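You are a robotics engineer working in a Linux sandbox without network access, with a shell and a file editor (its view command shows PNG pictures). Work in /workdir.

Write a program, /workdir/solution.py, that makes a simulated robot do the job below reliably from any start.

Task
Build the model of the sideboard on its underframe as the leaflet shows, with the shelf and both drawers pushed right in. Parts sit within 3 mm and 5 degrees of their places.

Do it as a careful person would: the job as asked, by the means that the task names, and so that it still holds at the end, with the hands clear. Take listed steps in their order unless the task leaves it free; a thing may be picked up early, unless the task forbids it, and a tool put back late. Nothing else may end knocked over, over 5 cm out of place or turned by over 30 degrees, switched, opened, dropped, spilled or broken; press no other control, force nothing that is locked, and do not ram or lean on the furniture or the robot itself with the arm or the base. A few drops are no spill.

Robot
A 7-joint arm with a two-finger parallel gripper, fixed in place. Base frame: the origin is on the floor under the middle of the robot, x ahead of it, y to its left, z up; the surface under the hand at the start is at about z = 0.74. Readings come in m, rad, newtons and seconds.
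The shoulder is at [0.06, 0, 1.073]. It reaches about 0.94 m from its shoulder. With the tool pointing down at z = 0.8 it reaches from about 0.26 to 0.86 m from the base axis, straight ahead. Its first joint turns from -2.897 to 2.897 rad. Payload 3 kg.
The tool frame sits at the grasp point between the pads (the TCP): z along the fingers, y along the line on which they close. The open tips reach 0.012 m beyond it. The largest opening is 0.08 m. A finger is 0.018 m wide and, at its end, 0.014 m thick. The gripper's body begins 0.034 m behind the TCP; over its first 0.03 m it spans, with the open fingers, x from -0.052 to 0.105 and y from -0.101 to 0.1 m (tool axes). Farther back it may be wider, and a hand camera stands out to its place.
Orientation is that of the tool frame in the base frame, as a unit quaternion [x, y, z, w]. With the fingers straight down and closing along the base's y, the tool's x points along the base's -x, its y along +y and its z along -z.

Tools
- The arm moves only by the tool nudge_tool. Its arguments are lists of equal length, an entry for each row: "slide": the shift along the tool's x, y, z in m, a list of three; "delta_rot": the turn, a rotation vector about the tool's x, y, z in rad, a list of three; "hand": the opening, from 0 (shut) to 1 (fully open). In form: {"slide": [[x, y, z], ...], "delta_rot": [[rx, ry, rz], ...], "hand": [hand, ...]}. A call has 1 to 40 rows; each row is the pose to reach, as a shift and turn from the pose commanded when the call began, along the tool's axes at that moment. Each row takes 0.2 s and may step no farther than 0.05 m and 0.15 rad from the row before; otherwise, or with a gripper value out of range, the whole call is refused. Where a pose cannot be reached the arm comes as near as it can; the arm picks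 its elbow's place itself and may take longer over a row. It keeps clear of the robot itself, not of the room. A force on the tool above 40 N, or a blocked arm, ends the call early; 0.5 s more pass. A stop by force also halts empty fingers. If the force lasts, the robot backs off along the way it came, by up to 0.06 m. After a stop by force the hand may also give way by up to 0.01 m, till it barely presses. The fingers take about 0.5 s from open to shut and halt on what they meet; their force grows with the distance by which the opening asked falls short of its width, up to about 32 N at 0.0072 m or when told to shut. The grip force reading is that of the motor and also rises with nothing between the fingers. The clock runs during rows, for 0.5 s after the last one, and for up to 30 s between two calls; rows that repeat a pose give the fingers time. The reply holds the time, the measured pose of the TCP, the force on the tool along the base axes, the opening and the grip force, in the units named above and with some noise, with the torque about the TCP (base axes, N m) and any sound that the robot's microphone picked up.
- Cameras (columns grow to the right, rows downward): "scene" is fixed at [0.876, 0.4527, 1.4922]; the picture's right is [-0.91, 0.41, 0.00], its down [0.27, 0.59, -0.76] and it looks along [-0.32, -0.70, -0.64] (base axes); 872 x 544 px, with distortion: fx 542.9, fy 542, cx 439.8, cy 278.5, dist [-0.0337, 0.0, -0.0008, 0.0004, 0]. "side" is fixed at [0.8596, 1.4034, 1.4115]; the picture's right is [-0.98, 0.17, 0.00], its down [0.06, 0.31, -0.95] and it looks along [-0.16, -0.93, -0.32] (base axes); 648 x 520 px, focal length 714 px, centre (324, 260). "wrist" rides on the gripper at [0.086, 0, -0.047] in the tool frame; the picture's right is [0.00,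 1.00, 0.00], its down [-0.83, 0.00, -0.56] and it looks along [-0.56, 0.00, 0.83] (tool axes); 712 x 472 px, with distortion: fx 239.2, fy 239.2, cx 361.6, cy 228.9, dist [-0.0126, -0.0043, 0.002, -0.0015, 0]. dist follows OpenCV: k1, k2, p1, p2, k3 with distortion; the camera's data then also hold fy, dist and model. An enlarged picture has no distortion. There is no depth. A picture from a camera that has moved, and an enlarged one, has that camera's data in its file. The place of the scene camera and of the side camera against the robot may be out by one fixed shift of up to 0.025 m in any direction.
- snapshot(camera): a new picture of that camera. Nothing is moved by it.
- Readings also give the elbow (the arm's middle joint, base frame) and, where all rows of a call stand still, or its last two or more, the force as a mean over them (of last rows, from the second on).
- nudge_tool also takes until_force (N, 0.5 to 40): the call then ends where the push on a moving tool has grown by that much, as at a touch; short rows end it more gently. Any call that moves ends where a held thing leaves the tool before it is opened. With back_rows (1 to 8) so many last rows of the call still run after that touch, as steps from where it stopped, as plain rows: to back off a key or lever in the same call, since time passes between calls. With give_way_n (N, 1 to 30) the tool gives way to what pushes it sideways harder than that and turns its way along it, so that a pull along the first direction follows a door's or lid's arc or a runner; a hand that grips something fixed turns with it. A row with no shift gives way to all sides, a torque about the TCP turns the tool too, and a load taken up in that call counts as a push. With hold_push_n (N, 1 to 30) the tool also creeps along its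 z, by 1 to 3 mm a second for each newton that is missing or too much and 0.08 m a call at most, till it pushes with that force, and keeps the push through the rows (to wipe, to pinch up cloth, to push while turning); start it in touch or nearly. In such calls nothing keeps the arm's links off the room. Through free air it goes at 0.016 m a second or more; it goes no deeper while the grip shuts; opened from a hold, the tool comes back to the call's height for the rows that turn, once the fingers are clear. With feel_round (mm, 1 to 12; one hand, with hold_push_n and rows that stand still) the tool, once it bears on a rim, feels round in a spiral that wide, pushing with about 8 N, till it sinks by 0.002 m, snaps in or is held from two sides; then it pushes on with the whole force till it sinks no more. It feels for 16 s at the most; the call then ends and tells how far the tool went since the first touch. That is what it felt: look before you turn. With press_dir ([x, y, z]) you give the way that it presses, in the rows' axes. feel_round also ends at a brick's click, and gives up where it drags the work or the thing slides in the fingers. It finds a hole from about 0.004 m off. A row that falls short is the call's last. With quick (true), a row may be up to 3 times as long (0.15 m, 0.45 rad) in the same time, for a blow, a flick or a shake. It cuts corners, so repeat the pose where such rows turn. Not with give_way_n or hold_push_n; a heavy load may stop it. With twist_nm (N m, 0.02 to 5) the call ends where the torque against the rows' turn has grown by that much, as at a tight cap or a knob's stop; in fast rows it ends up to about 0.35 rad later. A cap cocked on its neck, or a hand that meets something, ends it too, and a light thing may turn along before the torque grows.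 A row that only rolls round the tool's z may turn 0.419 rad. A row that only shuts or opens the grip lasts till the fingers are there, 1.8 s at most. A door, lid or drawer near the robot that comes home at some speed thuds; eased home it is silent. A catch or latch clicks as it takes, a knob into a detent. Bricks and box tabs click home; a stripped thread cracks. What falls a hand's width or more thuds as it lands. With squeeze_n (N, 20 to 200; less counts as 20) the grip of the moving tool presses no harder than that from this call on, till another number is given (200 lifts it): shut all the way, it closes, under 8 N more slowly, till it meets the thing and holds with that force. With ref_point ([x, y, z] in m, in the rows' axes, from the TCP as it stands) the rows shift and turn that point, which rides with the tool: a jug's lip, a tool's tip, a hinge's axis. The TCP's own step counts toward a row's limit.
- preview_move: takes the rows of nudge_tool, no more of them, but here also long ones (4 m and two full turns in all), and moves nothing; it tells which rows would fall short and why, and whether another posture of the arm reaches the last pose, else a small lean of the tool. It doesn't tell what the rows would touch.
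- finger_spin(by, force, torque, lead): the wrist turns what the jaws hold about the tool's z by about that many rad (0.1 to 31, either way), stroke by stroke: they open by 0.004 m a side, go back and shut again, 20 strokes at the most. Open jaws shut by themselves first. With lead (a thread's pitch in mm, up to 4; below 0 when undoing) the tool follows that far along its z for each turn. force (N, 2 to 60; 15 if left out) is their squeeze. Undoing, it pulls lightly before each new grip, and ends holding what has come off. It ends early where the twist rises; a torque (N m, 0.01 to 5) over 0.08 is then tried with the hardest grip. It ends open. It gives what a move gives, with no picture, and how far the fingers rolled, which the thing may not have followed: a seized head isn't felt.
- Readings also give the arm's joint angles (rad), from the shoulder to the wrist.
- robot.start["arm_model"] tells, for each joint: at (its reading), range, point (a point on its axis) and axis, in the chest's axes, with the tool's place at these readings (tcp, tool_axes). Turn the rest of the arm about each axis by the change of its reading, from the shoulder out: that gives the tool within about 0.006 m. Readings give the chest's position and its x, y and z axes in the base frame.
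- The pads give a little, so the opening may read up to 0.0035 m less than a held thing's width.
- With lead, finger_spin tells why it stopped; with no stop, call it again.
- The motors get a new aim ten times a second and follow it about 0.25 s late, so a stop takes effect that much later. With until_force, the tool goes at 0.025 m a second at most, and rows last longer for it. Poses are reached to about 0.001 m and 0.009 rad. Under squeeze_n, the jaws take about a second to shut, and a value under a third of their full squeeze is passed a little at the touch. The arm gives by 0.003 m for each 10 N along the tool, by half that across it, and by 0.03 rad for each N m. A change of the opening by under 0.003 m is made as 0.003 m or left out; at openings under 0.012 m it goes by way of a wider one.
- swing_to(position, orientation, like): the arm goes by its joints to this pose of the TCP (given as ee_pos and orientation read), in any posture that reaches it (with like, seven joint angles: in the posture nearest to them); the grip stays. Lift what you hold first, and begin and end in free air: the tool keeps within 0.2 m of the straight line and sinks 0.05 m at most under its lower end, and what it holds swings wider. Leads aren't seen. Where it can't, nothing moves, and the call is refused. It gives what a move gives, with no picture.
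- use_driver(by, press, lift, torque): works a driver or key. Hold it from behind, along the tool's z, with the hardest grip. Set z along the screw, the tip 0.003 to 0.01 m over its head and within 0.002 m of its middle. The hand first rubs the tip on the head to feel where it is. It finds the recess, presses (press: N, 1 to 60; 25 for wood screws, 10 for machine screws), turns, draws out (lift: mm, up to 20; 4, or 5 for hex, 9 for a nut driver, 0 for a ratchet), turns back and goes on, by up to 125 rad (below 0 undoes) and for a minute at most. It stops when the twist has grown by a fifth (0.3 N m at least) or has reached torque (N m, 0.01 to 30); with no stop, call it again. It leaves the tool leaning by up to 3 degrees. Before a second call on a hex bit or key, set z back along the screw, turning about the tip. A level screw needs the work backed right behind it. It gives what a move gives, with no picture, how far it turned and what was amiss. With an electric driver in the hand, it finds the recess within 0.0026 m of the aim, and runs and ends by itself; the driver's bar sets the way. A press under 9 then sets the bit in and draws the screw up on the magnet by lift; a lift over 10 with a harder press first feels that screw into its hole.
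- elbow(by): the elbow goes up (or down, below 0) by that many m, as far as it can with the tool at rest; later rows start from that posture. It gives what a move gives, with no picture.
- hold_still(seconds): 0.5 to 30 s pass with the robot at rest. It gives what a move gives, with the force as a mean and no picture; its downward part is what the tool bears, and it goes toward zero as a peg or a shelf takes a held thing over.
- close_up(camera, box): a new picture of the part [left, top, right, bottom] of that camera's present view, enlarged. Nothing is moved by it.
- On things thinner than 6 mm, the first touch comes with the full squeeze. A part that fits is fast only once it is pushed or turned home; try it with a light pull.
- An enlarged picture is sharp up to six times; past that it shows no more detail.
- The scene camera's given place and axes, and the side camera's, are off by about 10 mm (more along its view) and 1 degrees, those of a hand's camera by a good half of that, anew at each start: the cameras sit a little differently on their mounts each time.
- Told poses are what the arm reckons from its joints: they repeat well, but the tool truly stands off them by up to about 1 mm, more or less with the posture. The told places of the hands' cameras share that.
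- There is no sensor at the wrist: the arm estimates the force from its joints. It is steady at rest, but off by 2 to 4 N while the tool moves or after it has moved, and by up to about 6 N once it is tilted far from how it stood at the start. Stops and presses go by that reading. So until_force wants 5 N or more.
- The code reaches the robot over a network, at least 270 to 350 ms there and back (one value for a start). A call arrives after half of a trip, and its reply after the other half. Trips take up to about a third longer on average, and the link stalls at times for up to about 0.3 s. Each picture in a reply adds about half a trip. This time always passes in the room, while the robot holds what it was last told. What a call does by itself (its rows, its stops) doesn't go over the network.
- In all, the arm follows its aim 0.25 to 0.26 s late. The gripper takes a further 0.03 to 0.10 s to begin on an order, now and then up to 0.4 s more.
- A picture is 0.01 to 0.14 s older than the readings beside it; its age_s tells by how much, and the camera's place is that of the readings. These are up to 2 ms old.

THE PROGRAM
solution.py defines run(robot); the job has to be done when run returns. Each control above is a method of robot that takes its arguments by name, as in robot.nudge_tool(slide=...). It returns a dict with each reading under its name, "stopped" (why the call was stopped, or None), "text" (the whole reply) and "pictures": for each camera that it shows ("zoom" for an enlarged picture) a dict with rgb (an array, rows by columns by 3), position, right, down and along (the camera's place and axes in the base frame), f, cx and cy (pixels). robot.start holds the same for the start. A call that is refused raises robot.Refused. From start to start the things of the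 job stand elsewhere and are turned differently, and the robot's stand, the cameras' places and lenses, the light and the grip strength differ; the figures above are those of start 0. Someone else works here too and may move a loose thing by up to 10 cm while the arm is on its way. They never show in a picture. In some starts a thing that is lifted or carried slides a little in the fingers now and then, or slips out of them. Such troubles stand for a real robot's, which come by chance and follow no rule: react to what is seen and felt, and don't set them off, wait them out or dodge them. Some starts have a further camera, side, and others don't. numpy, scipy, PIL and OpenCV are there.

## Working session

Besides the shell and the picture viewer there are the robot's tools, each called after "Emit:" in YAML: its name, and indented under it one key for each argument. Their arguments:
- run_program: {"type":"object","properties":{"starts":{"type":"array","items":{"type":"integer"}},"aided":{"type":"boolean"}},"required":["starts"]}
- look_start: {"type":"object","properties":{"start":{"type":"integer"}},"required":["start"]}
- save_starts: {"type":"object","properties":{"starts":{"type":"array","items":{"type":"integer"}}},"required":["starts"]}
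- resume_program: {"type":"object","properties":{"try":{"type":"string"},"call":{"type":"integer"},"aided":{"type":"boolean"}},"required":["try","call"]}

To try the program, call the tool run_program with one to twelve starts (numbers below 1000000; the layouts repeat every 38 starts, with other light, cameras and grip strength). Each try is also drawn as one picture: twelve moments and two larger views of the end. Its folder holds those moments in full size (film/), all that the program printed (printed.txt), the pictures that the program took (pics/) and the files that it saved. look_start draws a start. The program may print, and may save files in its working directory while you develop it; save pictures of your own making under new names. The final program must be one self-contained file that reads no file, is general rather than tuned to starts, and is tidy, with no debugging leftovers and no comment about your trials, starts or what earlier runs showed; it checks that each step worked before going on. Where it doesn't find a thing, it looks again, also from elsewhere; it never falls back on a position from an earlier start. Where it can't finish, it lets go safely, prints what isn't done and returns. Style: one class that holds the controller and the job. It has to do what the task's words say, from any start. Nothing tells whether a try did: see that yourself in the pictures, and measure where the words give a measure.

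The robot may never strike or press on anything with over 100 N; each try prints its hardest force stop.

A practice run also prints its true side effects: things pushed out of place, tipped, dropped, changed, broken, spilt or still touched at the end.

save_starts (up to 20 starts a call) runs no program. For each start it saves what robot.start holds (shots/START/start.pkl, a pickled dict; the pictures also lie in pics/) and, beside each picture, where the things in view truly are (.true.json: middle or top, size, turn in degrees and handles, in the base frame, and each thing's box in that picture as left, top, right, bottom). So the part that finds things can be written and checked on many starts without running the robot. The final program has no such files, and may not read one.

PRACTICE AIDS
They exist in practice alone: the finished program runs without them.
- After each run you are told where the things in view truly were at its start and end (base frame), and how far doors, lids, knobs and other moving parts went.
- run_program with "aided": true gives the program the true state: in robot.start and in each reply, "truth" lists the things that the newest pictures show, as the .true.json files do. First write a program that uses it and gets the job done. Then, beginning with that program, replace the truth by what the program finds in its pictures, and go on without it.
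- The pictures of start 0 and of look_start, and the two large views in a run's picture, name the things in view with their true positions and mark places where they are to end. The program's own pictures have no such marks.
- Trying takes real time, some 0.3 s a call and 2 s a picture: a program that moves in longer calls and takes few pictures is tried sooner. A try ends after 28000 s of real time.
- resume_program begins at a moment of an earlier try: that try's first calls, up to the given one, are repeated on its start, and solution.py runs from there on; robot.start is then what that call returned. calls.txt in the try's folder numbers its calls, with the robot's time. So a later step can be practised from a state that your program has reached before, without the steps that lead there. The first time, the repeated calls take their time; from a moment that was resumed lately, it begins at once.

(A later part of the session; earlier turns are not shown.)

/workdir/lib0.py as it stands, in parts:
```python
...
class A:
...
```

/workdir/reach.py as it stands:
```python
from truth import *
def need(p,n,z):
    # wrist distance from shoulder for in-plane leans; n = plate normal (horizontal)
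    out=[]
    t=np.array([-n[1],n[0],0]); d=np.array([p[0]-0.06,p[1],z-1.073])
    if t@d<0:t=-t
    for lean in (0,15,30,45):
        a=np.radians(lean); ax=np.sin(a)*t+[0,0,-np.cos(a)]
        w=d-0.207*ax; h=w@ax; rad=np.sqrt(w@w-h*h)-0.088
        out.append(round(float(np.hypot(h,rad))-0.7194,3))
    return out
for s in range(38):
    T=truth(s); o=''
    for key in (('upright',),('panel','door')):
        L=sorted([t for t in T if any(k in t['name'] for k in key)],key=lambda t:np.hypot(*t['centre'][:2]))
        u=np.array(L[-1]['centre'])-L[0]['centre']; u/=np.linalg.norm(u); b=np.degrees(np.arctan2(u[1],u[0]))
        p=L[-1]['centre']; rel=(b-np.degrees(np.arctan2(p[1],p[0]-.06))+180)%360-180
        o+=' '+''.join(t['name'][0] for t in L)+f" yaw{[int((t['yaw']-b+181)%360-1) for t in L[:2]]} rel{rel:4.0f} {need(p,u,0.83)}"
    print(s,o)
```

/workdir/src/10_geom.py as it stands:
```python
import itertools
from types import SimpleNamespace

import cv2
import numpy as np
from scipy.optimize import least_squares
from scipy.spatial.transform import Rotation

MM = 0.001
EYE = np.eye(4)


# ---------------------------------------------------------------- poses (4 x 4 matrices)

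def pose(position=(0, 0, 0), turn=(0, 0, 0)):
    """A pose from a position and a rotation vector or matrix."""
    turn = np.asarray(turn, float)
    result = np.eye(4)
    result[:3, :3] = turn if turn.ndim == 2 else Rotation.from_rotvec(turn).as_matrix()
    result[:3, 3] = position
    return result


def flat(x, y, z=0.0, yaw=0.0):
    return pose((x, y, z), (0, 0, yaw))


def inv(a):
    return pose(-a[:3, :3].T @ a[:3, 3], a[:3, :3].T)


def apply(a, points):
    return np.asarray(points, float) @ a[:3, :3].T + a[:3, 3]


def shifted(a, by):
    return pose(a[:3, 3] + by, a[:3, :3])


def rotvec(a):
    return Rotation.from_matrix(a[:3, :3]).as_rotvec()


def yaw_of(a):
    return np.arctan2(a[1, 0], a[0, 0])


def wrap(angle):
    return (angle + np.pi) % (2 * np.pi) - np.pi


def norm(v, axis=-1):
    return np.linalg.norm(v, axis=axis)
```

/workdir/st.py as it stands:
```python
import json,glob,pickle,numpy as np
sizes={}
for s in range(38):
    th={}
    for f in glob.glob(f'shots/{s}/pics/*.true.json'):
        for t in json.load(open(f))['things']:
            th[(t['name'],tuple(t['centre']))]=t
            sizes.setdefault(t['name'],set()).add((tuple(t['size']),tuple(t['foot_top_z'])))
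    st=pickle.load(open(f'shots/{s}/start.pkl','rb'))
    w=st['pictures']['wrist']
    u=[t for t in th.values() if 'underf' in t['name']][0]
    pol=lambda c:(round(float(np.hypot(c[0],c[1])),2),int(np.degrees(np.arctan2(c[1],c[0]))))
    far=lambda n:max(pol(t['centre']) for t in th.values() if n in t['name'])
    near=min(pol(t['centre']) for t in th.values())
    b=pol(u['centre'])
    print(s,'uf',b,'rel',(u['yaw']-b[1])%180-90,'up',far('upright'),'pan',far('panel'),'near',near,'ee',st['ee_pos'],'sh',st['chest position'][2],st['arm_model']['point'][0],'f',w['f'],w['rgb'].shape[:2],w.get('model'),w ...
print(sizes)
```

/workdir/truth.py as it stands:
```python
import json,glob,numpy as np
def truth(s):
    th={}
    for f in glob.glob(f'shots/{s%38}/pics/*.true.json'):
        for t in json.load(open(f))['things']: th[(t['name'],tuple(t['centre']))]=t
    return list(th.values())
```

```bash
cd /workdir; cat > q.py <<'E'
from truth import *
import pickle
np.set_printoptions(suppress=True,precision=5,linewidth=200)
M=[];A=[];o=[]
for s in range(38):
    d=pickle.load(open(f'shots/{s}/start.pkl','rb')); T=truth(s)
    u=[t for t in T if 'underframe' in t['name']][0]
    b=lambda p:np.degrees(np.arctan2(p[1],p[0]-.06)); r=lambda p:np.hypot(p[1],p[0]-.06)
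    am=d['arm_model']; Rt=np.array(am['tool_axes']).T; w=d['pictures']['wrist']; Rc=np.stack([w['right'],w['down'],w['along']],1)
    from scipy.spatial.transform import Rotation as R
    Rq=R.from_quat(d['orientation']).as_matrix()
    M.append(Rq.T@(np.array(w['position'])-d['ee_pos'])); A.append((Rq.T@Rc).ravel())
    sc=d['pictures']['scene']; p=np.array(sc['position']); a=np.array(sc['along']); q=p+a*(0.74-p[2])/a[2]
    o.append((round(b(q)-b(u['centre'])),round(r(q),2)))
print(o); print(np.mean(M,0),np.std(M,0)); print(np.mean(A,0).reshape(3,3),np.std(A,0).reshape(3,3))
D=pickle.load(open('runs/005_start1/cal.pkl','rb')); M=[];A=[]
for d in D:
    w=d['pic']; Rc=np.stack([w['right'],w['down'],w['along']],1); Rq=R.from_quat(d['read']['orientation']).as_matrix()
    M.append(Rq.T@(np.array(w['position'])-d['read']['ee_pos'])); A.append((Rq.T@Rc).ravel())
print(np.mean(M,0),np.std(M,0)); print(np.mean(A,0).reshape(3,3),np.std(A,0).reshape(3,3))
print({k:v for k,v in D[3]['read'].items() if k!='pictures'}); print({k:v for k,v in D[3]['pic'].items() if k!='rgb'})
E
python3 q.py
```

```text
[(-5, np.float64(0.57)), (4, np.float64(0.3)), (-1, np.float64(0.61)), (13, np.float64(0.55)), (5, np.float64(0.55)), (9, np.float64(0.64)), (-12, np.float64(0.54)), (1, np.float64(0.52)), (-2, np.float64(0.51)), (-11, np.float64(0.37)), (10, np.float64(0.42)), (2, np.float64(0.55)), (4, np.float64(0.54)), (-3, np.float64(0.58)), (6, np.float64(0.55)), (5, np.float64(0.55)), (4, np.float64(0.51)), (0, np.float64(0.61)), (0, np.float64(0.59)), (13, np.float64(0.45)), (-1, np.float64(0.46)), (-6, np.float64(0.5)), (-8, np.float64(0.63)), (1, np.float64(0.46)), (2, np.float64(0.68)), (-7, np.float64(0.58)), (5, np.float64(0.56)), (-4, np.float64(0.54)), (0, np.float64(0.52)), (-3, np.float64(0.55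)), (4, np.float64(0.62)), (2, np.float64(0.64)), (-1, np.float64(0.6)), (5, np.float64(0.51)), (-1, np.float64(0.56)), (-7, np.float64(0.54)), (0, np.float64(0.49)), (7, np.float64(0.6))]
[ 0.08584  0.00005 -0.0479 ] [0.00058 0.00061 0.00018]
[[ 0.00007 -0.82681 -0.56249]
 [ 1.       0.0002  -0.00014]
 [ 0.00023 -0.56249  0.82682]] [[0.0011  0.00054 0.00078]
 [0.      0.00099 0.00103]
 [0.0009  0.00078 0.00054]]
[ 0.08538 -0.00014 -0.04792] [0.0006  0.00046 0.00028]
[[ 0.00221 -0.8272  -0.56191]
 [ 1.       0.00158  0.0016 ]
 [-0.00043 -0.56192  0.8272 ]] [[0.00225 0.00127 0.00189]
 [0.00004 0.00195 0.00189]
 [0.0015  0.00189 0.0013 ]]
{'stopped': None, 'time': 8.7, 'ee_pos': [0.4644, -0.0919, 0.9783], 'orientation': [0.029, 0.969, 0.197, -0.147], 'force': [-0.4, 0.4, 0.0], 'torque': [-0.25, 0.14, -0.03], 'gripper_width': 0.08, 'finger_force': 0.0, 'joint angles': [0.035, -0.038, -0.377, 2.335, 0.281, 1.267, -0.421], 'elbow': [0.126, -0.0279, 1.3919], "joints allow a turn about the tool's z of": [2.443, -3.142], 'chest position': [0.0002, -0.0002, 1.0731], 'chest axes': [[1.0, -0.0001, 0.0], [0.0001, 1.0, 0.0], [0.0, 0.0, 1.0]]}
{'position': array([ 0.3962, -0.1108,  1.0459]), 'right': array([0.1131, 0.9211, 0.3727]), 'down': array([ 0.9441, -0.2165,  0.2487]), 'along': array([ 0.3097,  0.3237, -0.8941]), 'f': 239.2, 'cx': 361.6, 'cy': 228.9, 'fy': 239.2, 'dist': array([-0.0126, -0.0043,  0.002 , -0.0015,  0.    ]), 'model': 'radial', 'age_s': 0.092}
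```

```bash
cd /workdir; cat > q.py <<'E'
import pickle,numpy as np
from scipy.spatial.transform import Rotation as R
np.set_printoptions(suppress=True,precision=2,linewidth=200)
mount=np.array([0.0858,0,-0.0479]); Rm=np.array([[0,-0.82681,-0.56249],[1,0,0],[0,-0.56249,0.82681]])
D=pickle.load(open('runs/005_start1/cal.pkl','rb'))
obs,x,xf=pickle.load(open('calan.pkl','rb')); e=xf[7:].reshape(-1,6)
prev=None
for d,ee in zip(D,e):
    w=d['pic']; Rc=np.stack([w['right'],w['down'],w['along']],1); Rq=R.from_quat(d['read']['orientation']).as_matrix()
    Rt=R.from_matrix(Rc@Rm.T).as_matrix(); p=np.array(w['position'])-Rt@mount
    print(np.array(d['read']['ee_pos'])*1e3,'cam-ee',(p-d['read']['ee_pos'])*1e3,'rot',R.from_matrix(Rt@Rq.T).as_rotvec()*1e3,'free',ee*1e3)
for s in range(12):
    d=pickle.load(open(f'shots/{s}/start.pkl','rb')); w=d['pictures']['wrist']; Rc=np.stack([w['right'],w['down'],w['along']],1); Rq=R.from_quat(d['orientation']).as_matrix()
    Rt=R.from_matrix(Rc@Rm.T).as_matrix(); p=np.array(w['position'])-Rt@mount
    print(s,np.array(d['ee_pos'])*1e3,(p-d['ee_pos'])*1e3,R.from_matrix(Rt@Rq.T).as_rotvec()*1e3,(np.array(d['arm_model']['tcp'])+d['chest position']-d['ee_pos'])*1e3)
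E
python3 q.py; sed -n 1,60p runs/005_start1/printed.txt | cut -c1-170 | head -30
```

```text
[395.2   0.1 975.1] cam-ee [ 0.83  0.13 -0.04] rot [-2.58  3.32  0.72] free [ 0.66 -0.28 -0.23 -0.56 -0.63  0.27]
[534.3   0.1 994.8] cam-ee [ 0.02 -0.15 -0.35] rot [-0.11  0.38  1.15] free [ 0.29  0.18 -0.23  1.29  0.84 -0.29]
[463.7  92.  977.1] cam-ee [ 0.9  -0.65  0.56] rot [3.72 0.59 2.18] free [-0.01 -0.71 -0.37 -0.09  0.53  0.54]
[464.4 -91.9 978.3] cam-ee [ 0.55  0.02 -0.01] rot [-0.44  1.09  1.55] free [ 0.31  0.62 -0.43  1.32 -0.99 -0.52]
[479.3 -21.  995.9] cam-ee [ 0.31 -0.22 -0.01] rot [ 1.7   1.09 -0.47] free [ 0.35  0.44 -0.41 -0.56  0.54  0.61]
[501.3 -30.1 995.9] cam-ee [ 0.62 -0.26  0.03] rot [ 0.46  0.02 -0.23] free [-0.3   0.47 -0.45  0.01  0.04  0.1 ]
[522.4 -20.  995.6] cam-ee [ 0.61 -0.38 -0.14] rot [2.55 0.39 0.2 ] free [-0.68  0.49 -0.4   0.04 -0.1  -0.16]
[530.   -1.1 995.5] cam-ee [ 0.93 -0.07 -0.21] rot [ 0.21 -1.34 -1.57] free [-0.65 -0.13 -0.19  0.68 -0.01 -0.18]
[ 503.7 -104.2  975.1] cam-ee [ 0.48 -0.15 -0.2 ] rot [-0.94 -0.62  2.77] free [ 0.03  0.7  -0.38  1.14 -0.16 -0.14]
[479.4  21.6 995.7] cam-ee [ 0.76  0.31 -0.05] rot [ 1.38 -0.13  4.65] free [ 0.25 -0.35 -0.17 -0.16  0.02 -0.67]
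[498.3  29.9 995.5] cam-ee [ 0.2   0.46 -0.02] rot [ 1.62 -2.14  4.96] free [ 0.17 -0.42 -0.21 -0.48  0.35 -0.6 ]
[492.8 104.7 975.2] cam-ee [ 0.81 -0.49 -0.05] rot [ 6.14 -0.47  1.94] free [-0.43 -0.67 -0.21 -1.92  0.26  0.18]
[395.5 175.6 969.9] cam-ee [ 0.63  0.16 -0.09] rot [ 2.69 -1.43  1.03] free [ 0.83 -2.7   0.29 -0.55  0.68  0.62]
[450.9 316.2 969.8] cam-ee [ 0.6  -0.07  0.15] rot [ 2.6  -1.06  0.22] free [ 0.34 -4.35  0.74 -0.41  1.43 -0.33]
[646.7 323.1 969.9] cam-ee [0.41 0.29 0.46] rot [ 1.88 -3.22  2.82] free [-1.83 -3.62  0.27 -1.79  3.09 -1.74]
[542.1 135.6 970.3] cam-ee [ 0.6   0.35 -0.23] rot [-0.17  0.55  4.19] free [-0.88 -1.9   0.5   0.23  0.85 -0.37]
[340.3   0.5 969.6] cam-ee [ 0.99  0.24 -0.  ] rot [0.7  1.37 3.13] free [ 1.9  -0.4  -0.04 -0.28  0.16  0.58]
[ 543.9 -181.1  969.5] cam-ee [0.34 0.52 0.21] rot [-1.29 -0.54  1.85] free [-0.73  2.7  -0.22  0.01 -0.4  -0.08]
[ 648.3 -351.6  970.6] cam-ee [ 0.91 -0.04 -0.66] rot [-0.01  0.1   2.55] free [-2.39  4.98 -0.32  0.32 -1.02 -1.27]
[ 451.5 -315.2  970.1] cam-ee [ 0.95  0.01 -0.22] rot [1.71 1.6  0.6 ] free [ 0.71  4.55 -0.24  0.06 -0.63  0.05]
[ 326.9 -172.2  970. ] cam-ee [ 1.61 -0.67 -0.17] rot [4.99 3.71 2.43] free [ 2.33  2.92 -0.25 -0.93 -0.2   0.47]
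[426.7 -99.8 878.3] cam-ee [ 0.53 -0.09 -0.11] rot [1.35 1.03 9.52] free [ 0.66  1.36  0.85 -0.05 -0.49  1.27]
[526.8   0.4 878.1] cam-ee [ 0.61  0.01 -0.  ] rot [ 3.41 -0.31  2.71] free [-1.05 -0.17  1.22 -0.36 -0.22  0.17]
[426.4  99.7 878.8] cam-ee [ 0.54  0.72 -0.56] rot [3.52 3.11 1.97] free [-0.02 -1.68  1.36 -0.76 -0.37  0.12]
0 [ 350.  -335.7 1039.9] [0.38 0.72 0.06] [-0.8  -1.51  1.89] [0.  0.  0.1]
1 [473.3  87.  995.3] [ 0.81  0.09 -0.29] [ 0.74 -0.15  2.62] [ 0.1 -0.1  0. ]
2 [ 421.1  233.9 1065.6] [-0.6   0.09 -0.09] [ 0.62 -0.1   0.69] [ 0.1 -0.4  0.1]
3 [ 413.9  -27.7 1052.3] [-0.43 -0.41  0.14] [ 1.09  0.71 -0.76] [-0.1  0.2  0. ]
4 [ 334.2  351.4 1080.8] [-0.07 -0.7  -0.1 ] [-0.68 -0.49  1.2 ] [-0.2  0.   0.1]
5 [ 475.8  153.5 1035.4] [-0.44 -0.84 -0.08] [-0.99  0.93 -1.07] [-0.3  0.   0.1]
6 [ 169.9 -411.  1073. ] [-0.43 -0.46  0.15] [ 1.89  0.62 -1.49] [0.2 0.3 0.3]
7 [ 375.4 -221.4 1067.5] [0.5  0.83 0.3 ] [-0.31 -0.01 -0.59] [0.2 0.  0.2]
8 [ 527.9   -7.  1059.2] [ 0.52 -0.42 -0.24] [-0.89  1.62  0.22] [ 0.1 -0.3 -0.2]
9 [ 342.  -212.3 1056.5] [-0.5   0.33 -0.18] [-0.37  0.15 -1.5 ] [-0.2 -0.3 -0.2]
10 [ 465.3 -138.5 1027.3] [-0.1   0.68 -0.2 ] [-0.14 -0.01  0.98] [ 0.   0.  -0.1]
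11 [ 462.  -148.6 1050.7] [0.23 0.8  0.08] [-1.27 -0.57  0.37] [ 0.1 -0.1  0. ]
move [0.3956 0.     0.9752] err [-0.4  0.1 -0.1] [ 4. -4.  0.] None t 1.4 F [2.2, 1.4, 0.8] real 1.4 []
move [ 0.5339 -0.      0.9951] err [ 0.4  0.1 -0.3] [-1.4 -5.2  2.5] None t 3.7 F [-0.5, -1.8, -1.1] real 1.5 []
move [0.4643 0.0916 0.9778] err [-0.6  0.4 -0.7] [-1.  -0.8  1. ] None t 5.8 F [1.9, -1.1, 0.6] real 1.3 []
move [ 0.4643 -0.0916  0.9778] err [ 0.1 -0.3  0.5] [1.3 0.8 1.4] None t 8.7 F [-0.4, 0.4, 0.0] real 1.8 []
move [ 0.4789 -0.0217  0.9955] err [0.4 0.7 0.4] [0.8 1.3 5.8] None t 11.8 F [0.0, -0.7, -1.0] real 2.4 []
move [ 0.5009 -0.0302  0.9955] err [0.4 0.1 0.4] [ 3.2 -2.3  2.6] None t 14.5 F [-1.6, 1.2, -1.2] real 1.5 []
move [ 0.5223 -0.0204  0.9955] err [0.1 0.4 0.1] [-3.5  2.1  2.1] None t 17.4 F [-1.3, -0.4, 0.4] real 2.4 []
move [ 0.5302 -0.0013  0.9955] err [-0.2  0.2 -0. ] [-3.8  3.   0.6] None t 19.9 F [-1.3, -1.2, 0.5] real 1.4 []
move [ 0.503  -0.1044  0.9752] err [ 0.7  0.2 -0.1] [-1.4 -1.4 -3.7] None t 23.8 F [1.0, 0.0, -1.8] real 2.3 []
move [0.4789 0.0217 0.9955] err [ 0.5 -0.1  0.2] [ 0.8 -1.5 -2.6] None t 29.4 F [0.4, -1.2, -1.3] real 4.1 []
move [0.4979 0.0302 0.9955] err [ 0.4 -0.3 -0. ] [-1.7  4.  -2.9] None t 31.9 F [0.0, -1.1, 0.1] real 1.8 []
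move [0.4926 0.1041 0.9752] err [0.2 0.6 0. ] [-4.2 -1.6 -1.5] None t 33.9 F [1.2, -1.4, -0.2] real 1.2 []
move [0.3956 0.1758 0.9701] err [-0.1 -0.2 -0.2] [-4.9  0.5  2.5] None t 38.6 F [0.8, -0.9, -1.4] real 2.8 []
move [0.4513 0.3159 0.9701] err [-0.4  0.3 -0.3] [-1.6  2.9  4.8] None t 40.9 F [-0.2, -1.4, 0.4] real 1.7 []
move [0.6468 0.3234 0.9701] err [-0.1 -0.3 -0.2] [-2.2  3.8  4. ] None t 43.2 F [-1.9, 0.2, -0.9] real 2.0 []
move [0.5423 0.1356 0.9701] err [-0.2  0.   0.2] [ 4.2 -0.3 -2. ] None t 45.9 F [1.9, 2.0, 0.8] real 1.6 []
move [0.3405 0.     0.9701] err [-0.2  0.5 -0.5] [ 3.8  0.2 -2.3] None t 48.8 F [2.0, 0.9, 0.1] real 1.9 []
move [ 0.5436 -0.1812  0.9701] err [ 0.3  0.1 -0.6] [ 2.  -2.4  5.4] None t 51.7 F [0.0, 0.2, 0.5] real 2.1 []
move [ 0.6477 -0.3516  0.9701] err [0.6 0.  0.5] [ 2.6 -1.9 -1.6] None t 54.1 F [-0.4, 1.2, -0.9] real 1.3 []
move [ 0.4513 -0.3159  0.9701] err [0.2 0.7 0. ] [-2.8 -0.2  6.1] None t 56.5 F [1.1, -1.2, 0.0] real 2.2 []
move [ 0.3274 -0.1723  0.9701] err [-0.5  0.1 -0.1] [-3.2 -4.8  0.4] None t 58.9 F [1.4, -1.3, 0.2] real 1.9 []
move [ 0.4265 -0.1     0.8786] err [ 0.2  0.2 -0.3] [-0.2  0.  -4. ] None t 61.3 F [-0.4, -1.4, 0.2] real 1.2 []
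move [ 0.5265 -0.      0.8786] err [ 0.3  0.4 -0.5] [-2.   0.   0.1] None t 63.5 F [-0.2, 0.4, -0.6] real 1.3 []
move [0.4265 0.1    0.8786] err [-0.1 -0.3  0.2] [-1.9 -4.   2.1] None t 65.6 F [2.0, -2.6, -1.5] real 1.3 []
move [0.45 0.   0.95] err [-0.5  0.2 -0.6] [ 0.  4. -2.] None t 67.8 F [-0.3, 1.6, 0.2] real 1.3 []
move [ 4.505e-01 -2.000e-04  9.506e-01] err [0.1 0.7 0. ] [-0. -0.  2.] None t 68.8 F [-0.7, -0.2, 1.2] real 0.7 []
   residual [0.6 0.5 0.6] [ 0. -4.  4.]
move [ 4.499e-01 -7.000e-04  9.500e-01] err [-0.1  0.3 -0.4] [ 0. -4.  6.] None t 69.8 F [0.4, 0.3, 1.8] real 1.6 []
   residual [-0.2 -0.4 -0.4] [ 0. -4.  4.]
move [ 4.501e-01 -3.000e-04  9.504e-01] err [-0.3  0.1  0.2] [-2.  2.  0.] None t 70.9 F [-0.1, -0.1, 1.1] real 0.7 []
```

```bash
cd /workdir; mkdir -p old; mv lib0.py main0.py calan*.py dim2.py dim3.py st.py tr.py reach.py old/ 
cat > src/15_arm.py <<'E'
# ---------------------------------------------------------------- the arm and its hand

SHOULDER = np.array([0.06, 0.0, 1.073])
DOWN = np.diag([-1.0, 1.0, -1.0])
UP = np.array([0.0, 0.0, 1.0])
CAMERA_MOUNT = pose((0.0858, 0.0, -0.0479), Rotation.from_euler("zy", (np.pi / 2, -0.5974)).as_matrix())
WIDEST = 0.08
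ROW_SHIFT, ROW_TURN, ROWS = 0.045, 0.14, 40
TWIST_LIMITS = (-2.07, 3.64)
ARM_LENGTH = 0.7194


def to_polar(tool):
    """Bearing and distance from the shoulder, height, twist of the hand and its lean."""
    x, y = tool[:2, 3] - SHOULDER[:2]
    bearing = np.arctan2(y, x)
    turn = flat(0, 0, 0, -bearing)[:3, :3] @ tool[:3, :3]
    axis = np.cross(-UP, turn[:, 2])
    lean = axis / max(norm(axis), 1e-9) * np.arctan2(norm(axis), -turn[2, 2])
    middle = np.mean(TWIST_LIMITS)
    twist = middle + wrap(yaw_of(pose(turn=-lean)[:3, :3] @ turn @ DOWN) - middle)
    return np.array([bearing, np.hypot(x, y), tool[2, 3], twist, lean[0], lean[1]])


def from_polar(bearing, radius, height, twist=0.0, lean_x=0.0, lean_y=0.0):
    """The tool pose; with no twist and lean it points down, its camera toward the robot."""
    return (flat(*SHOULDER[:2], 0, bearing) @ pose((radius, 0, height), (lean_x, lean_y, 0))
            @ flat(0, 0, 0, twist) @ pose(turn=DOWN))


def stretch(tool):
    """How far the wrist is from the shoulder at this tool pose."""
    to_hand = tool[:3, 3] - 0.207 * tool[:3, 2] - SHOULDER
    along = to_hand @ tool[:3, 2]
    return np.hypot(along, np.sqrt(to_hand @ to_hand - along ** 2) - 0.088)


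def rows_between(start, end, shift=ROW_SHIFT, turn=ROW_TURN):
    """Poses on the straight way from start to end."""
    way, spin = end[:3, 3] - start[:3, 3], rotvec(inv(start) @ end)
    count = int(np.ceil(max(norm(way) / shift, norm(spin) / turn, 1e-6)))
    return [shifted(start @ pose(turn=spin * part), way * part) for part in np.arange(1, count + 1) / count]


def rows_around(start, end):
    """Poses on the way round the robot from one set of polar values to another."""
    change = np.abs(end - start)
    way = np.hypot(change[0] * max(start[1], end[1]), norm(change[1:3]))
    spin = np.hypot(abs((end - start)[[0, 3]].sum()), norm(change[4:])) + change[0] * max(norm(start[4:]), norm(end[4:]))
    count = int(np.ceil(max(way / ROW_SHIFT, spin / ROW_TURN, 1e-6)))
    return [from_polar(*(start + (end - start) * part)) for part in np.arange(1, count + 1) / count]


E
cat > src/p_survey.py <<'E'
import pickle,time
class P:
    def __init__(s,robot):
        s.robot=robot; s.reply=robot.start; s.aim=s.told(); s.opening=0.08
    def told(s): return pose(s.reply['ee_pos'],Rotation.from_quat(s.reply['orientation']).as_matrix())
    def send(s,rows,**kw):
        while rows:
            rel=[inv(s.aim)@r for r in rows[:40]]
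            n=next((i for i,r in enumerate(rel) if norm(rotvec(r))>2.9),len(rel)); rel=rel[:n]
            s.reply=s.robot.nudge_tool(slide=[r[:3,3].tolist() for r in rel],delta_rot=[rotvec(r).tolist() for r in rel],hand=[s.opening/.08]*n,**kw)
            s.aim=rows[n-1]; rows=rows[n:]; e=inv(s.aim)@s.told()
            if s.reply['stopped'] or norm(e[:3,3])>0.003: print('OFF',s.reply['text'],e[:3,3]); s.aim=s.told(); return
    def go(s,*polar): s.send(rows_around(to_polar(s.aim),np.array(polar)))
def run(robot):
    t0=time.time(); p=P(robot); sc=robot.start['pictures']['scene']; q=sc['position']+sc['along']*(0.74-sc['position'][2])/sc['along'][2]; b=np.arctan2(q[1],q[0]-.06)
    out=[]
    a=to_polar(p.aim); a[2]=1.1; p.go(*a)
    side=1 if a[0]>b else -1
    for db,r,z,tw,lx,ly in [(0.65*side,0.38,1.08,0,0,0),(0.55*side,0.52,1.10,0.9*side,0,0),(0.1*side,0.5,1.08,1.7,0,0),(0,0.42,1.1,3.0,0,-0.3),(0,0.33,1.04,0,0,0.2),(-0.1*side,0.5,1.08,-1.5,0,0),(-0.55*side,0.52,1.10,-0.9*side,0,0),(-0.65*side,0.38,1.08,0,0,0)]:
        p.go(b+db,r,z,tw,lx,ly); r0=p.reply; out.append(dict(pic=robot.snapshot(camera='wrist')['pictures']['wrist'],read={k:v for k,v in r0.items() if k not in('pictures','text')},aim=p.aim))
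    pickle.dump(out,open('survey.pkl','wb')); print('time',p.reply['time'],time.time()-t0,t0%1000)
    rel=[inv(p.aim)@from_polar(b,0.5,1.0,tw) for tw in (-1,-2,-2.3,-2.5,-2.7)]
    r=robot.preview_move(slide=[r[:3,3].tolist() for r in rel],delta_rot=[rotvec(r).tolist() for r in rel],hand=[1]*5); print(r)
E
cat src/10_geom.py src/15_arm.py src/p_survey.py > solution.py; python3 - <<'E'
exec(open('/workdir/solution.py').read())
np.set_printoptions(suppress=True,precision=4)
print(CAMERA_MOUNT); v=(0.3,0.5,0.9,2.5,0.2,-0.4); print(to_polar(from_polar(*v)))
E
```

```text
[[ 0.     -0.8268 -0.5625  0.0858]
 [ 1.      0.      0.      0.    ]
 [ 0.     -0.5625  0.8268 -0.0479]
 [ 0.      0.      0.      1.    ]]
[ 0.3  0.5  0.9  2.5  0.2 -0.4]
```

Emit:
run_program:
  starts: [0,2,13,33]

```text
start 0: the program ran to its end; ended at 37 s after 20 calls; force stops 0; side effects: none; picture: runs/008_start0/film.png
truly, at the start (base frame, m): model underframe middle [0.464, -0.271, 0.762], turned 49.0 degrees; bottom board middle [0.548, -0.023, 0.746], turned -136.0 degrees; top board middle [0.483, 0.018, 0.746], turned -137.0 degrees; bottom board middle [0.23, -0.359, 0.746], turned 48.0 degrees; top board middle [0.189, -0.275, 0.746], turned -132.0 degrees; upright middle [0.835, -0.076, 0.801], turned 156.0 degrees; upright middle [0.867, -0.09, 0.801], turned 156.0 degrees; grooved upright middle [0.771, -0.048, 0.801], turned 156.0 degrees; grooved upright middle [0.803, -0.062, 0.801], turned 156.0 degrees; upright middle [0.899, -0.105, 0.801], turned 156.0 degrees; wide back panel middle [0.269, -0.612, 0.795], turned -157.0 degrees; narrow back panel middle [0.282, -0.644, 0.795], turned -157.0 degrees; narrow back panel middle [0.296, -0.676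, 0.795], turned -157.0 degrees; wide back panel middle [0.31, -0.708, 0.795], turned -157.0 degrees; striped model door middle [0.241, -0.547, 0.795], turned -157.0 degrees; striped model door middle [0.255, -0.58, 0.795], turned -157.0 degrees
truly, at the end (base frame, m): model underframe middle [0.464, -0.271, 0.762], turned 49.0 degrees; bottom board middle [0.548, -0.023, 0.746], turned -136.0 degrees; top board middle [0.483, 0.018, 0.746], turned -137.0 degrees; bottom board middle [0.23, -0.359, 0.746], turned 48.0 degrees; top board middle [0.189, -0.275, 0.746], turned -132.0 degrees; upright middle [0.835, -0.076, 0.801], turned 156.0 degrees; upright middle [0.867, -0.09, 0.801], turned 156.0 degrees; grooved upright middle [0.771, -0.048, 0.801], turned 156.0 degrees; grooved upright middle [0.803, -0.062, 0.801], turned 156.0 degrees; upright middle [0.899, -0.105, 0.801], turned 156.0 degrees; wide back panel middle [0.269, -0.612, 0.795], turned -157.0 degrees; narrow back panel middle [0.282, -0.644, 0.795], turned -157.0 degrees; narrow back panel middle [0.296, -0.676, 0.795], turned -157.0 degrees; wide back panel middle [0.31, -0.708, 0.795], turned -157.0 degrees; striped model door middle [0.241, -0.547, 0.795], turned -157.0 degrees; striped model door middle [0.255, -0.58, 0.795], turned -157.0 degrees
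time 36.0 38.510236978530884 853.3702113628387
{'stopped': None, 'text': 'every row is in reach', 'every row is in reach': '', 'pictures': {}}

start 2: the program ran to its end; ended at 28 s after 19 calls; force stops 0; side effects: none; picture: runs/008_start2/film.png
truly, at the start (base frame, m): model underframe middle [0.648, 0.061, 0.762], turned -114.0 degrees; bottom board middle [0.472, 0.245, 0.745], turned 85.0 degrees; top board middle [0.376, 0.231, 0.746], turned -94.0 degrees; bottom board middle [0.459, -0.133, 0.746], turned 92.0 degrees; top board middle [0.376, -0.153, 0.746], turned -87.0 degrees; upright middle [0.688, 0.419, 0.801], turned 179.0 degrees; upright middle [0.723, 0.418, 0.801], turned 179.0 degrees; grooved upright middle [0.618, 0.421, 0.801], turned 179.0 degrees; grooved upright middle [0.653, 0.42, 0.801], turned 179.0 degrees; upright middle [0.758, 0.418, 0.801], turned 179.0 degrees; wide back panel middle [0.721, -0.312, 0.795], turned -98.0 degrees; narrow back panel middle [0.756, -0.318, 0.795], turned -98.0 degrees; narrow back panel middle [0.79, -0.323, 0.795], turned -98.0 degrees; wide back panel middle [0.825, -0.328, 0.795], turned -98.0 degrees; striped model door middle [0.652, -0.302, 0.795], turned -98.0 degrees; striped model door middle [0.687, -0.307, 0.795], turned -98.0 degrees
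truly, at the end (base frame, m): model underframe middle [0.648, 0.061, 0.762], turned -114.0 degrees; bottom board middle [0.472, 0.245, 0.745], turned 85.0 degrees; top board middle [0.376, 0.231, 0.746], turned -94.0 degrees; bottom board middle [0.459, -0.133, 0.746], turned 92.0 degrees; top board middle [0.376, -0.153, 0.746], turned -87.0 degrees; upright middle [0.688, 0.419, 0.801], turned 179.0 degrees; upright middle [0.723, 0.418, 0.801], turned 179.0 degrees; grooved upright middle [0.618, 0.421, 0.801], turned 179.0 degrees; grooved upright middle [0.653, 0.42, 0.801], turned 179.0 degrees; upright middle [0.758, 0.418, 0.801], turned 179.0 degrees; wide back panel middle [0.721, -0.312, 0.795], turned -98.0 degrees; narrow back panel middle [0.756, -0.318, 0.795], turned -98.0 degrees; narrow back panel middle [0.79, -0.323, 0.795], turned -98.0 degrees; wide back panel middle [0.825, -0.328, 0.795], turned -98.0 degrees; striped model door middle [0.652, -0.302, 0.795], turned -98.0 degrees; striped model door middle [0.687, -0.307, 0.795], turned -98.0 degrees
time 27.3 31.385010719299316 852.2769048213959
{'stopped': None, 'text': 'every row is in reach', 'every row is in reach': '', 'pictures': {}}

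start 13: the program ran to its end; ended at 29 s after 19 calls; force stops 0; side effects: none; picture: runs/008_start13/film.png
truly, at the start (base frame, m): model underframe middle [0.471, 0.468, 0.762], turned 101.0 degrees; bottom board middle [0.225, 0.414, 0.746], turned -44.0 degrees; top board middle [0.158, 0.375, 0.746], turned -48.0 degrees; bottom board middle [0.538, 0.143, 0.746], turned 128.0 degrees; top board middle [0.434, 0.094, 0.746], turned -45.0 degrees; upright middle [0.2, 0.653, 0.801], turned -124.0 degrees; upright middle [0.219, 0.682, 0.801], turned -124.0 degrees; grooved upright middle [0.161, 0.595, 0.801], turned -124.0 degrees; grooved upright middle [0.181, 0.624, 0.801], turned -124.0 degrees; upright middle [0.238, 0.711, 0.801], turned -124.0 degrees; wide back panel middle [0.814, 0.151, 0.795], turned -16.0 degrees; narrow back panel middle [0.824, 0.185, 0.795], turned -16.0 degrees; narrow back panel middle [0.833, 0.219, 0.795], turned -16.0 degrees; wide back panel middle [0.843, 0.252, 0.795], turned -16.0 degrees; striped model door middle [0.795, 0.084, 0.795], turned -16.0 degrees; striped model door middle [0.804, 0.118, 0.795], turned -16.0 degrees
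truly, at the end (base frame, m): model underframe middle [0.471, 0.468, 0.762], turned 101.0 degrees; bottom board middle [0.225, 0.414, 0.746], turned -44.0 degrees; top board middle [0.158, 0.375, 0.746], turned -48.0 degrees; bottom board middle [0.538, 0.143, 0.746], turned 128.0 degrees; top board middle [0.434, 0.094, 0.746], turned -45.0 degrees; upright middle [0.2, 0.653, 0.801], turned -124.0 degrees; upright middle [0.219, 0.682, 0.801], turned -124.0 degrees; grooved upright middle [0.161, 0.595, 0.801], turned -124.0 degrees; grooved upright middle [0.181, 0.624, 0.801], turned -124.0 degrees; upright middle [0.238, 0.711, 0.801], turned -124.0 degrees; wide back panel middle [0.814, 0.151, 0.795], turned -16.0 degrees; narrow back panel middle [0.824, 0.185, 0.795], turned -16.0 degrees; narrow back panel middle [0.833, 0.219, 0.795], turned -16.0 degrees; wide back panel middle [0.843, 0.252, 0.795], turned -16.0 degrees; striped model door middle [0.795, 0.084, 0.795], turned -16.0 degrees; striped model door middle [0.804, 0.118, 0.795], turned -16.0 degrees
time 28.4 32.56734228134155 850.4693150520325
{'stopped': None, 'text': 'every row is in reach', 'every row is in reach': '', 'pictures': {}}

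start 33: the program ran to its end; ended at 37 s after 20 calls; force stops 0; side effects: none; picture: runs/008_start33/film.png
truly, at the start (base frame, m): model underframe middle [0.479, -0.161, 0.762], turned -95.0 degrees; bottom board middle [0.373, 0.054, 0.746], turned -87.0 degrees; top board middle [0.282, 0.073, 0.746], turned -88.0 degrees; bottom board middle [0.365, -0.329, 0.746], turned 89.0 degrees; top board middle [0.28, -0.327, 0.746], turned -85.0 degrees; upright middle [0.599, 0.215, 0.801], turned 169.0 degrees; upright middle [0.634, 0.208, 0.801], turned 169.0 degrees; grooved upright middle [0.531, 0.228, 0.801], turned 169.0 degrees; grooved upright middle [0.565, 0.221, 0.801], turned 169.0 degrees; upright middle [0.668, 0.201, 0.801], turned 169.0 degrees; wide back panel middle [0.56, -0.549, 0.795], turned -98.0 degrees; narrow back panel middle [0.595, -0.554, 0.795], turned -98.0 degrees; narrow back panel middle [0.63, -0.558, 0.795], turned -98.0 degrees; wide back panel middle [0.665, -0.563, 0.795], turned -98.0 degrees; striped model door middle [0.491, -0.54, 0.795], turned -98.0 degrees; striped model door middle [0.526, -0.544, 0.795], turned -98.0 degrees
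truly, at the end (base frame, m): model underframe middle [0.479, -0.161, 0.762], turned -95.0 degrees; bottom board middle [0.373, 0.054, 0.746], turned -87.0 degrees; top board middle [0.282, 0.073, 0.746], turned -88.0 degrees; bottom board middle [0.365, -0.329, 0.746], turned 89.0 degrees; top board middle [0.28, -0.327, 0.746], turned -85.0 degrees; upright middle [0.599, 0.215, 0.801], turned 169.0 degrees; upright middle [0.634, 0.208, 0.801], turned 169.0 degrees; grooved upright middle [0.531, 0.228, 0.801], turned 169.0 degrees; grooved upright middle [0.565, 0.221, 0.801], turned 169.0 degrees; upright middle [0.668, 0.201, 0.801], turned 169.0 degrees; wide back panel middle [0.56, -0.549, 0.795], turned -98.0 degrees; narrow back panel middle [0.595, -0.554, 0.795], turned -98.0 degrees; narrow back panel middle [0.63, -0.558, 0.795], turned -98.0 degrees; wide back panel middle [0.665, -0.563, 0.795], turned -98.0 degrees; striped model door middle [0.491, -0.54, 0.795], turned -98.0 degrees; striped model door middle [0.526, -0.544, 0.795], turned -98.0 degrees
time 35.4 37.20011901855469 853.2385032176971
{'stopped': None, 'text': 'every row is in reach', 'every row is in reach': '', 'pictures': {}}
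```

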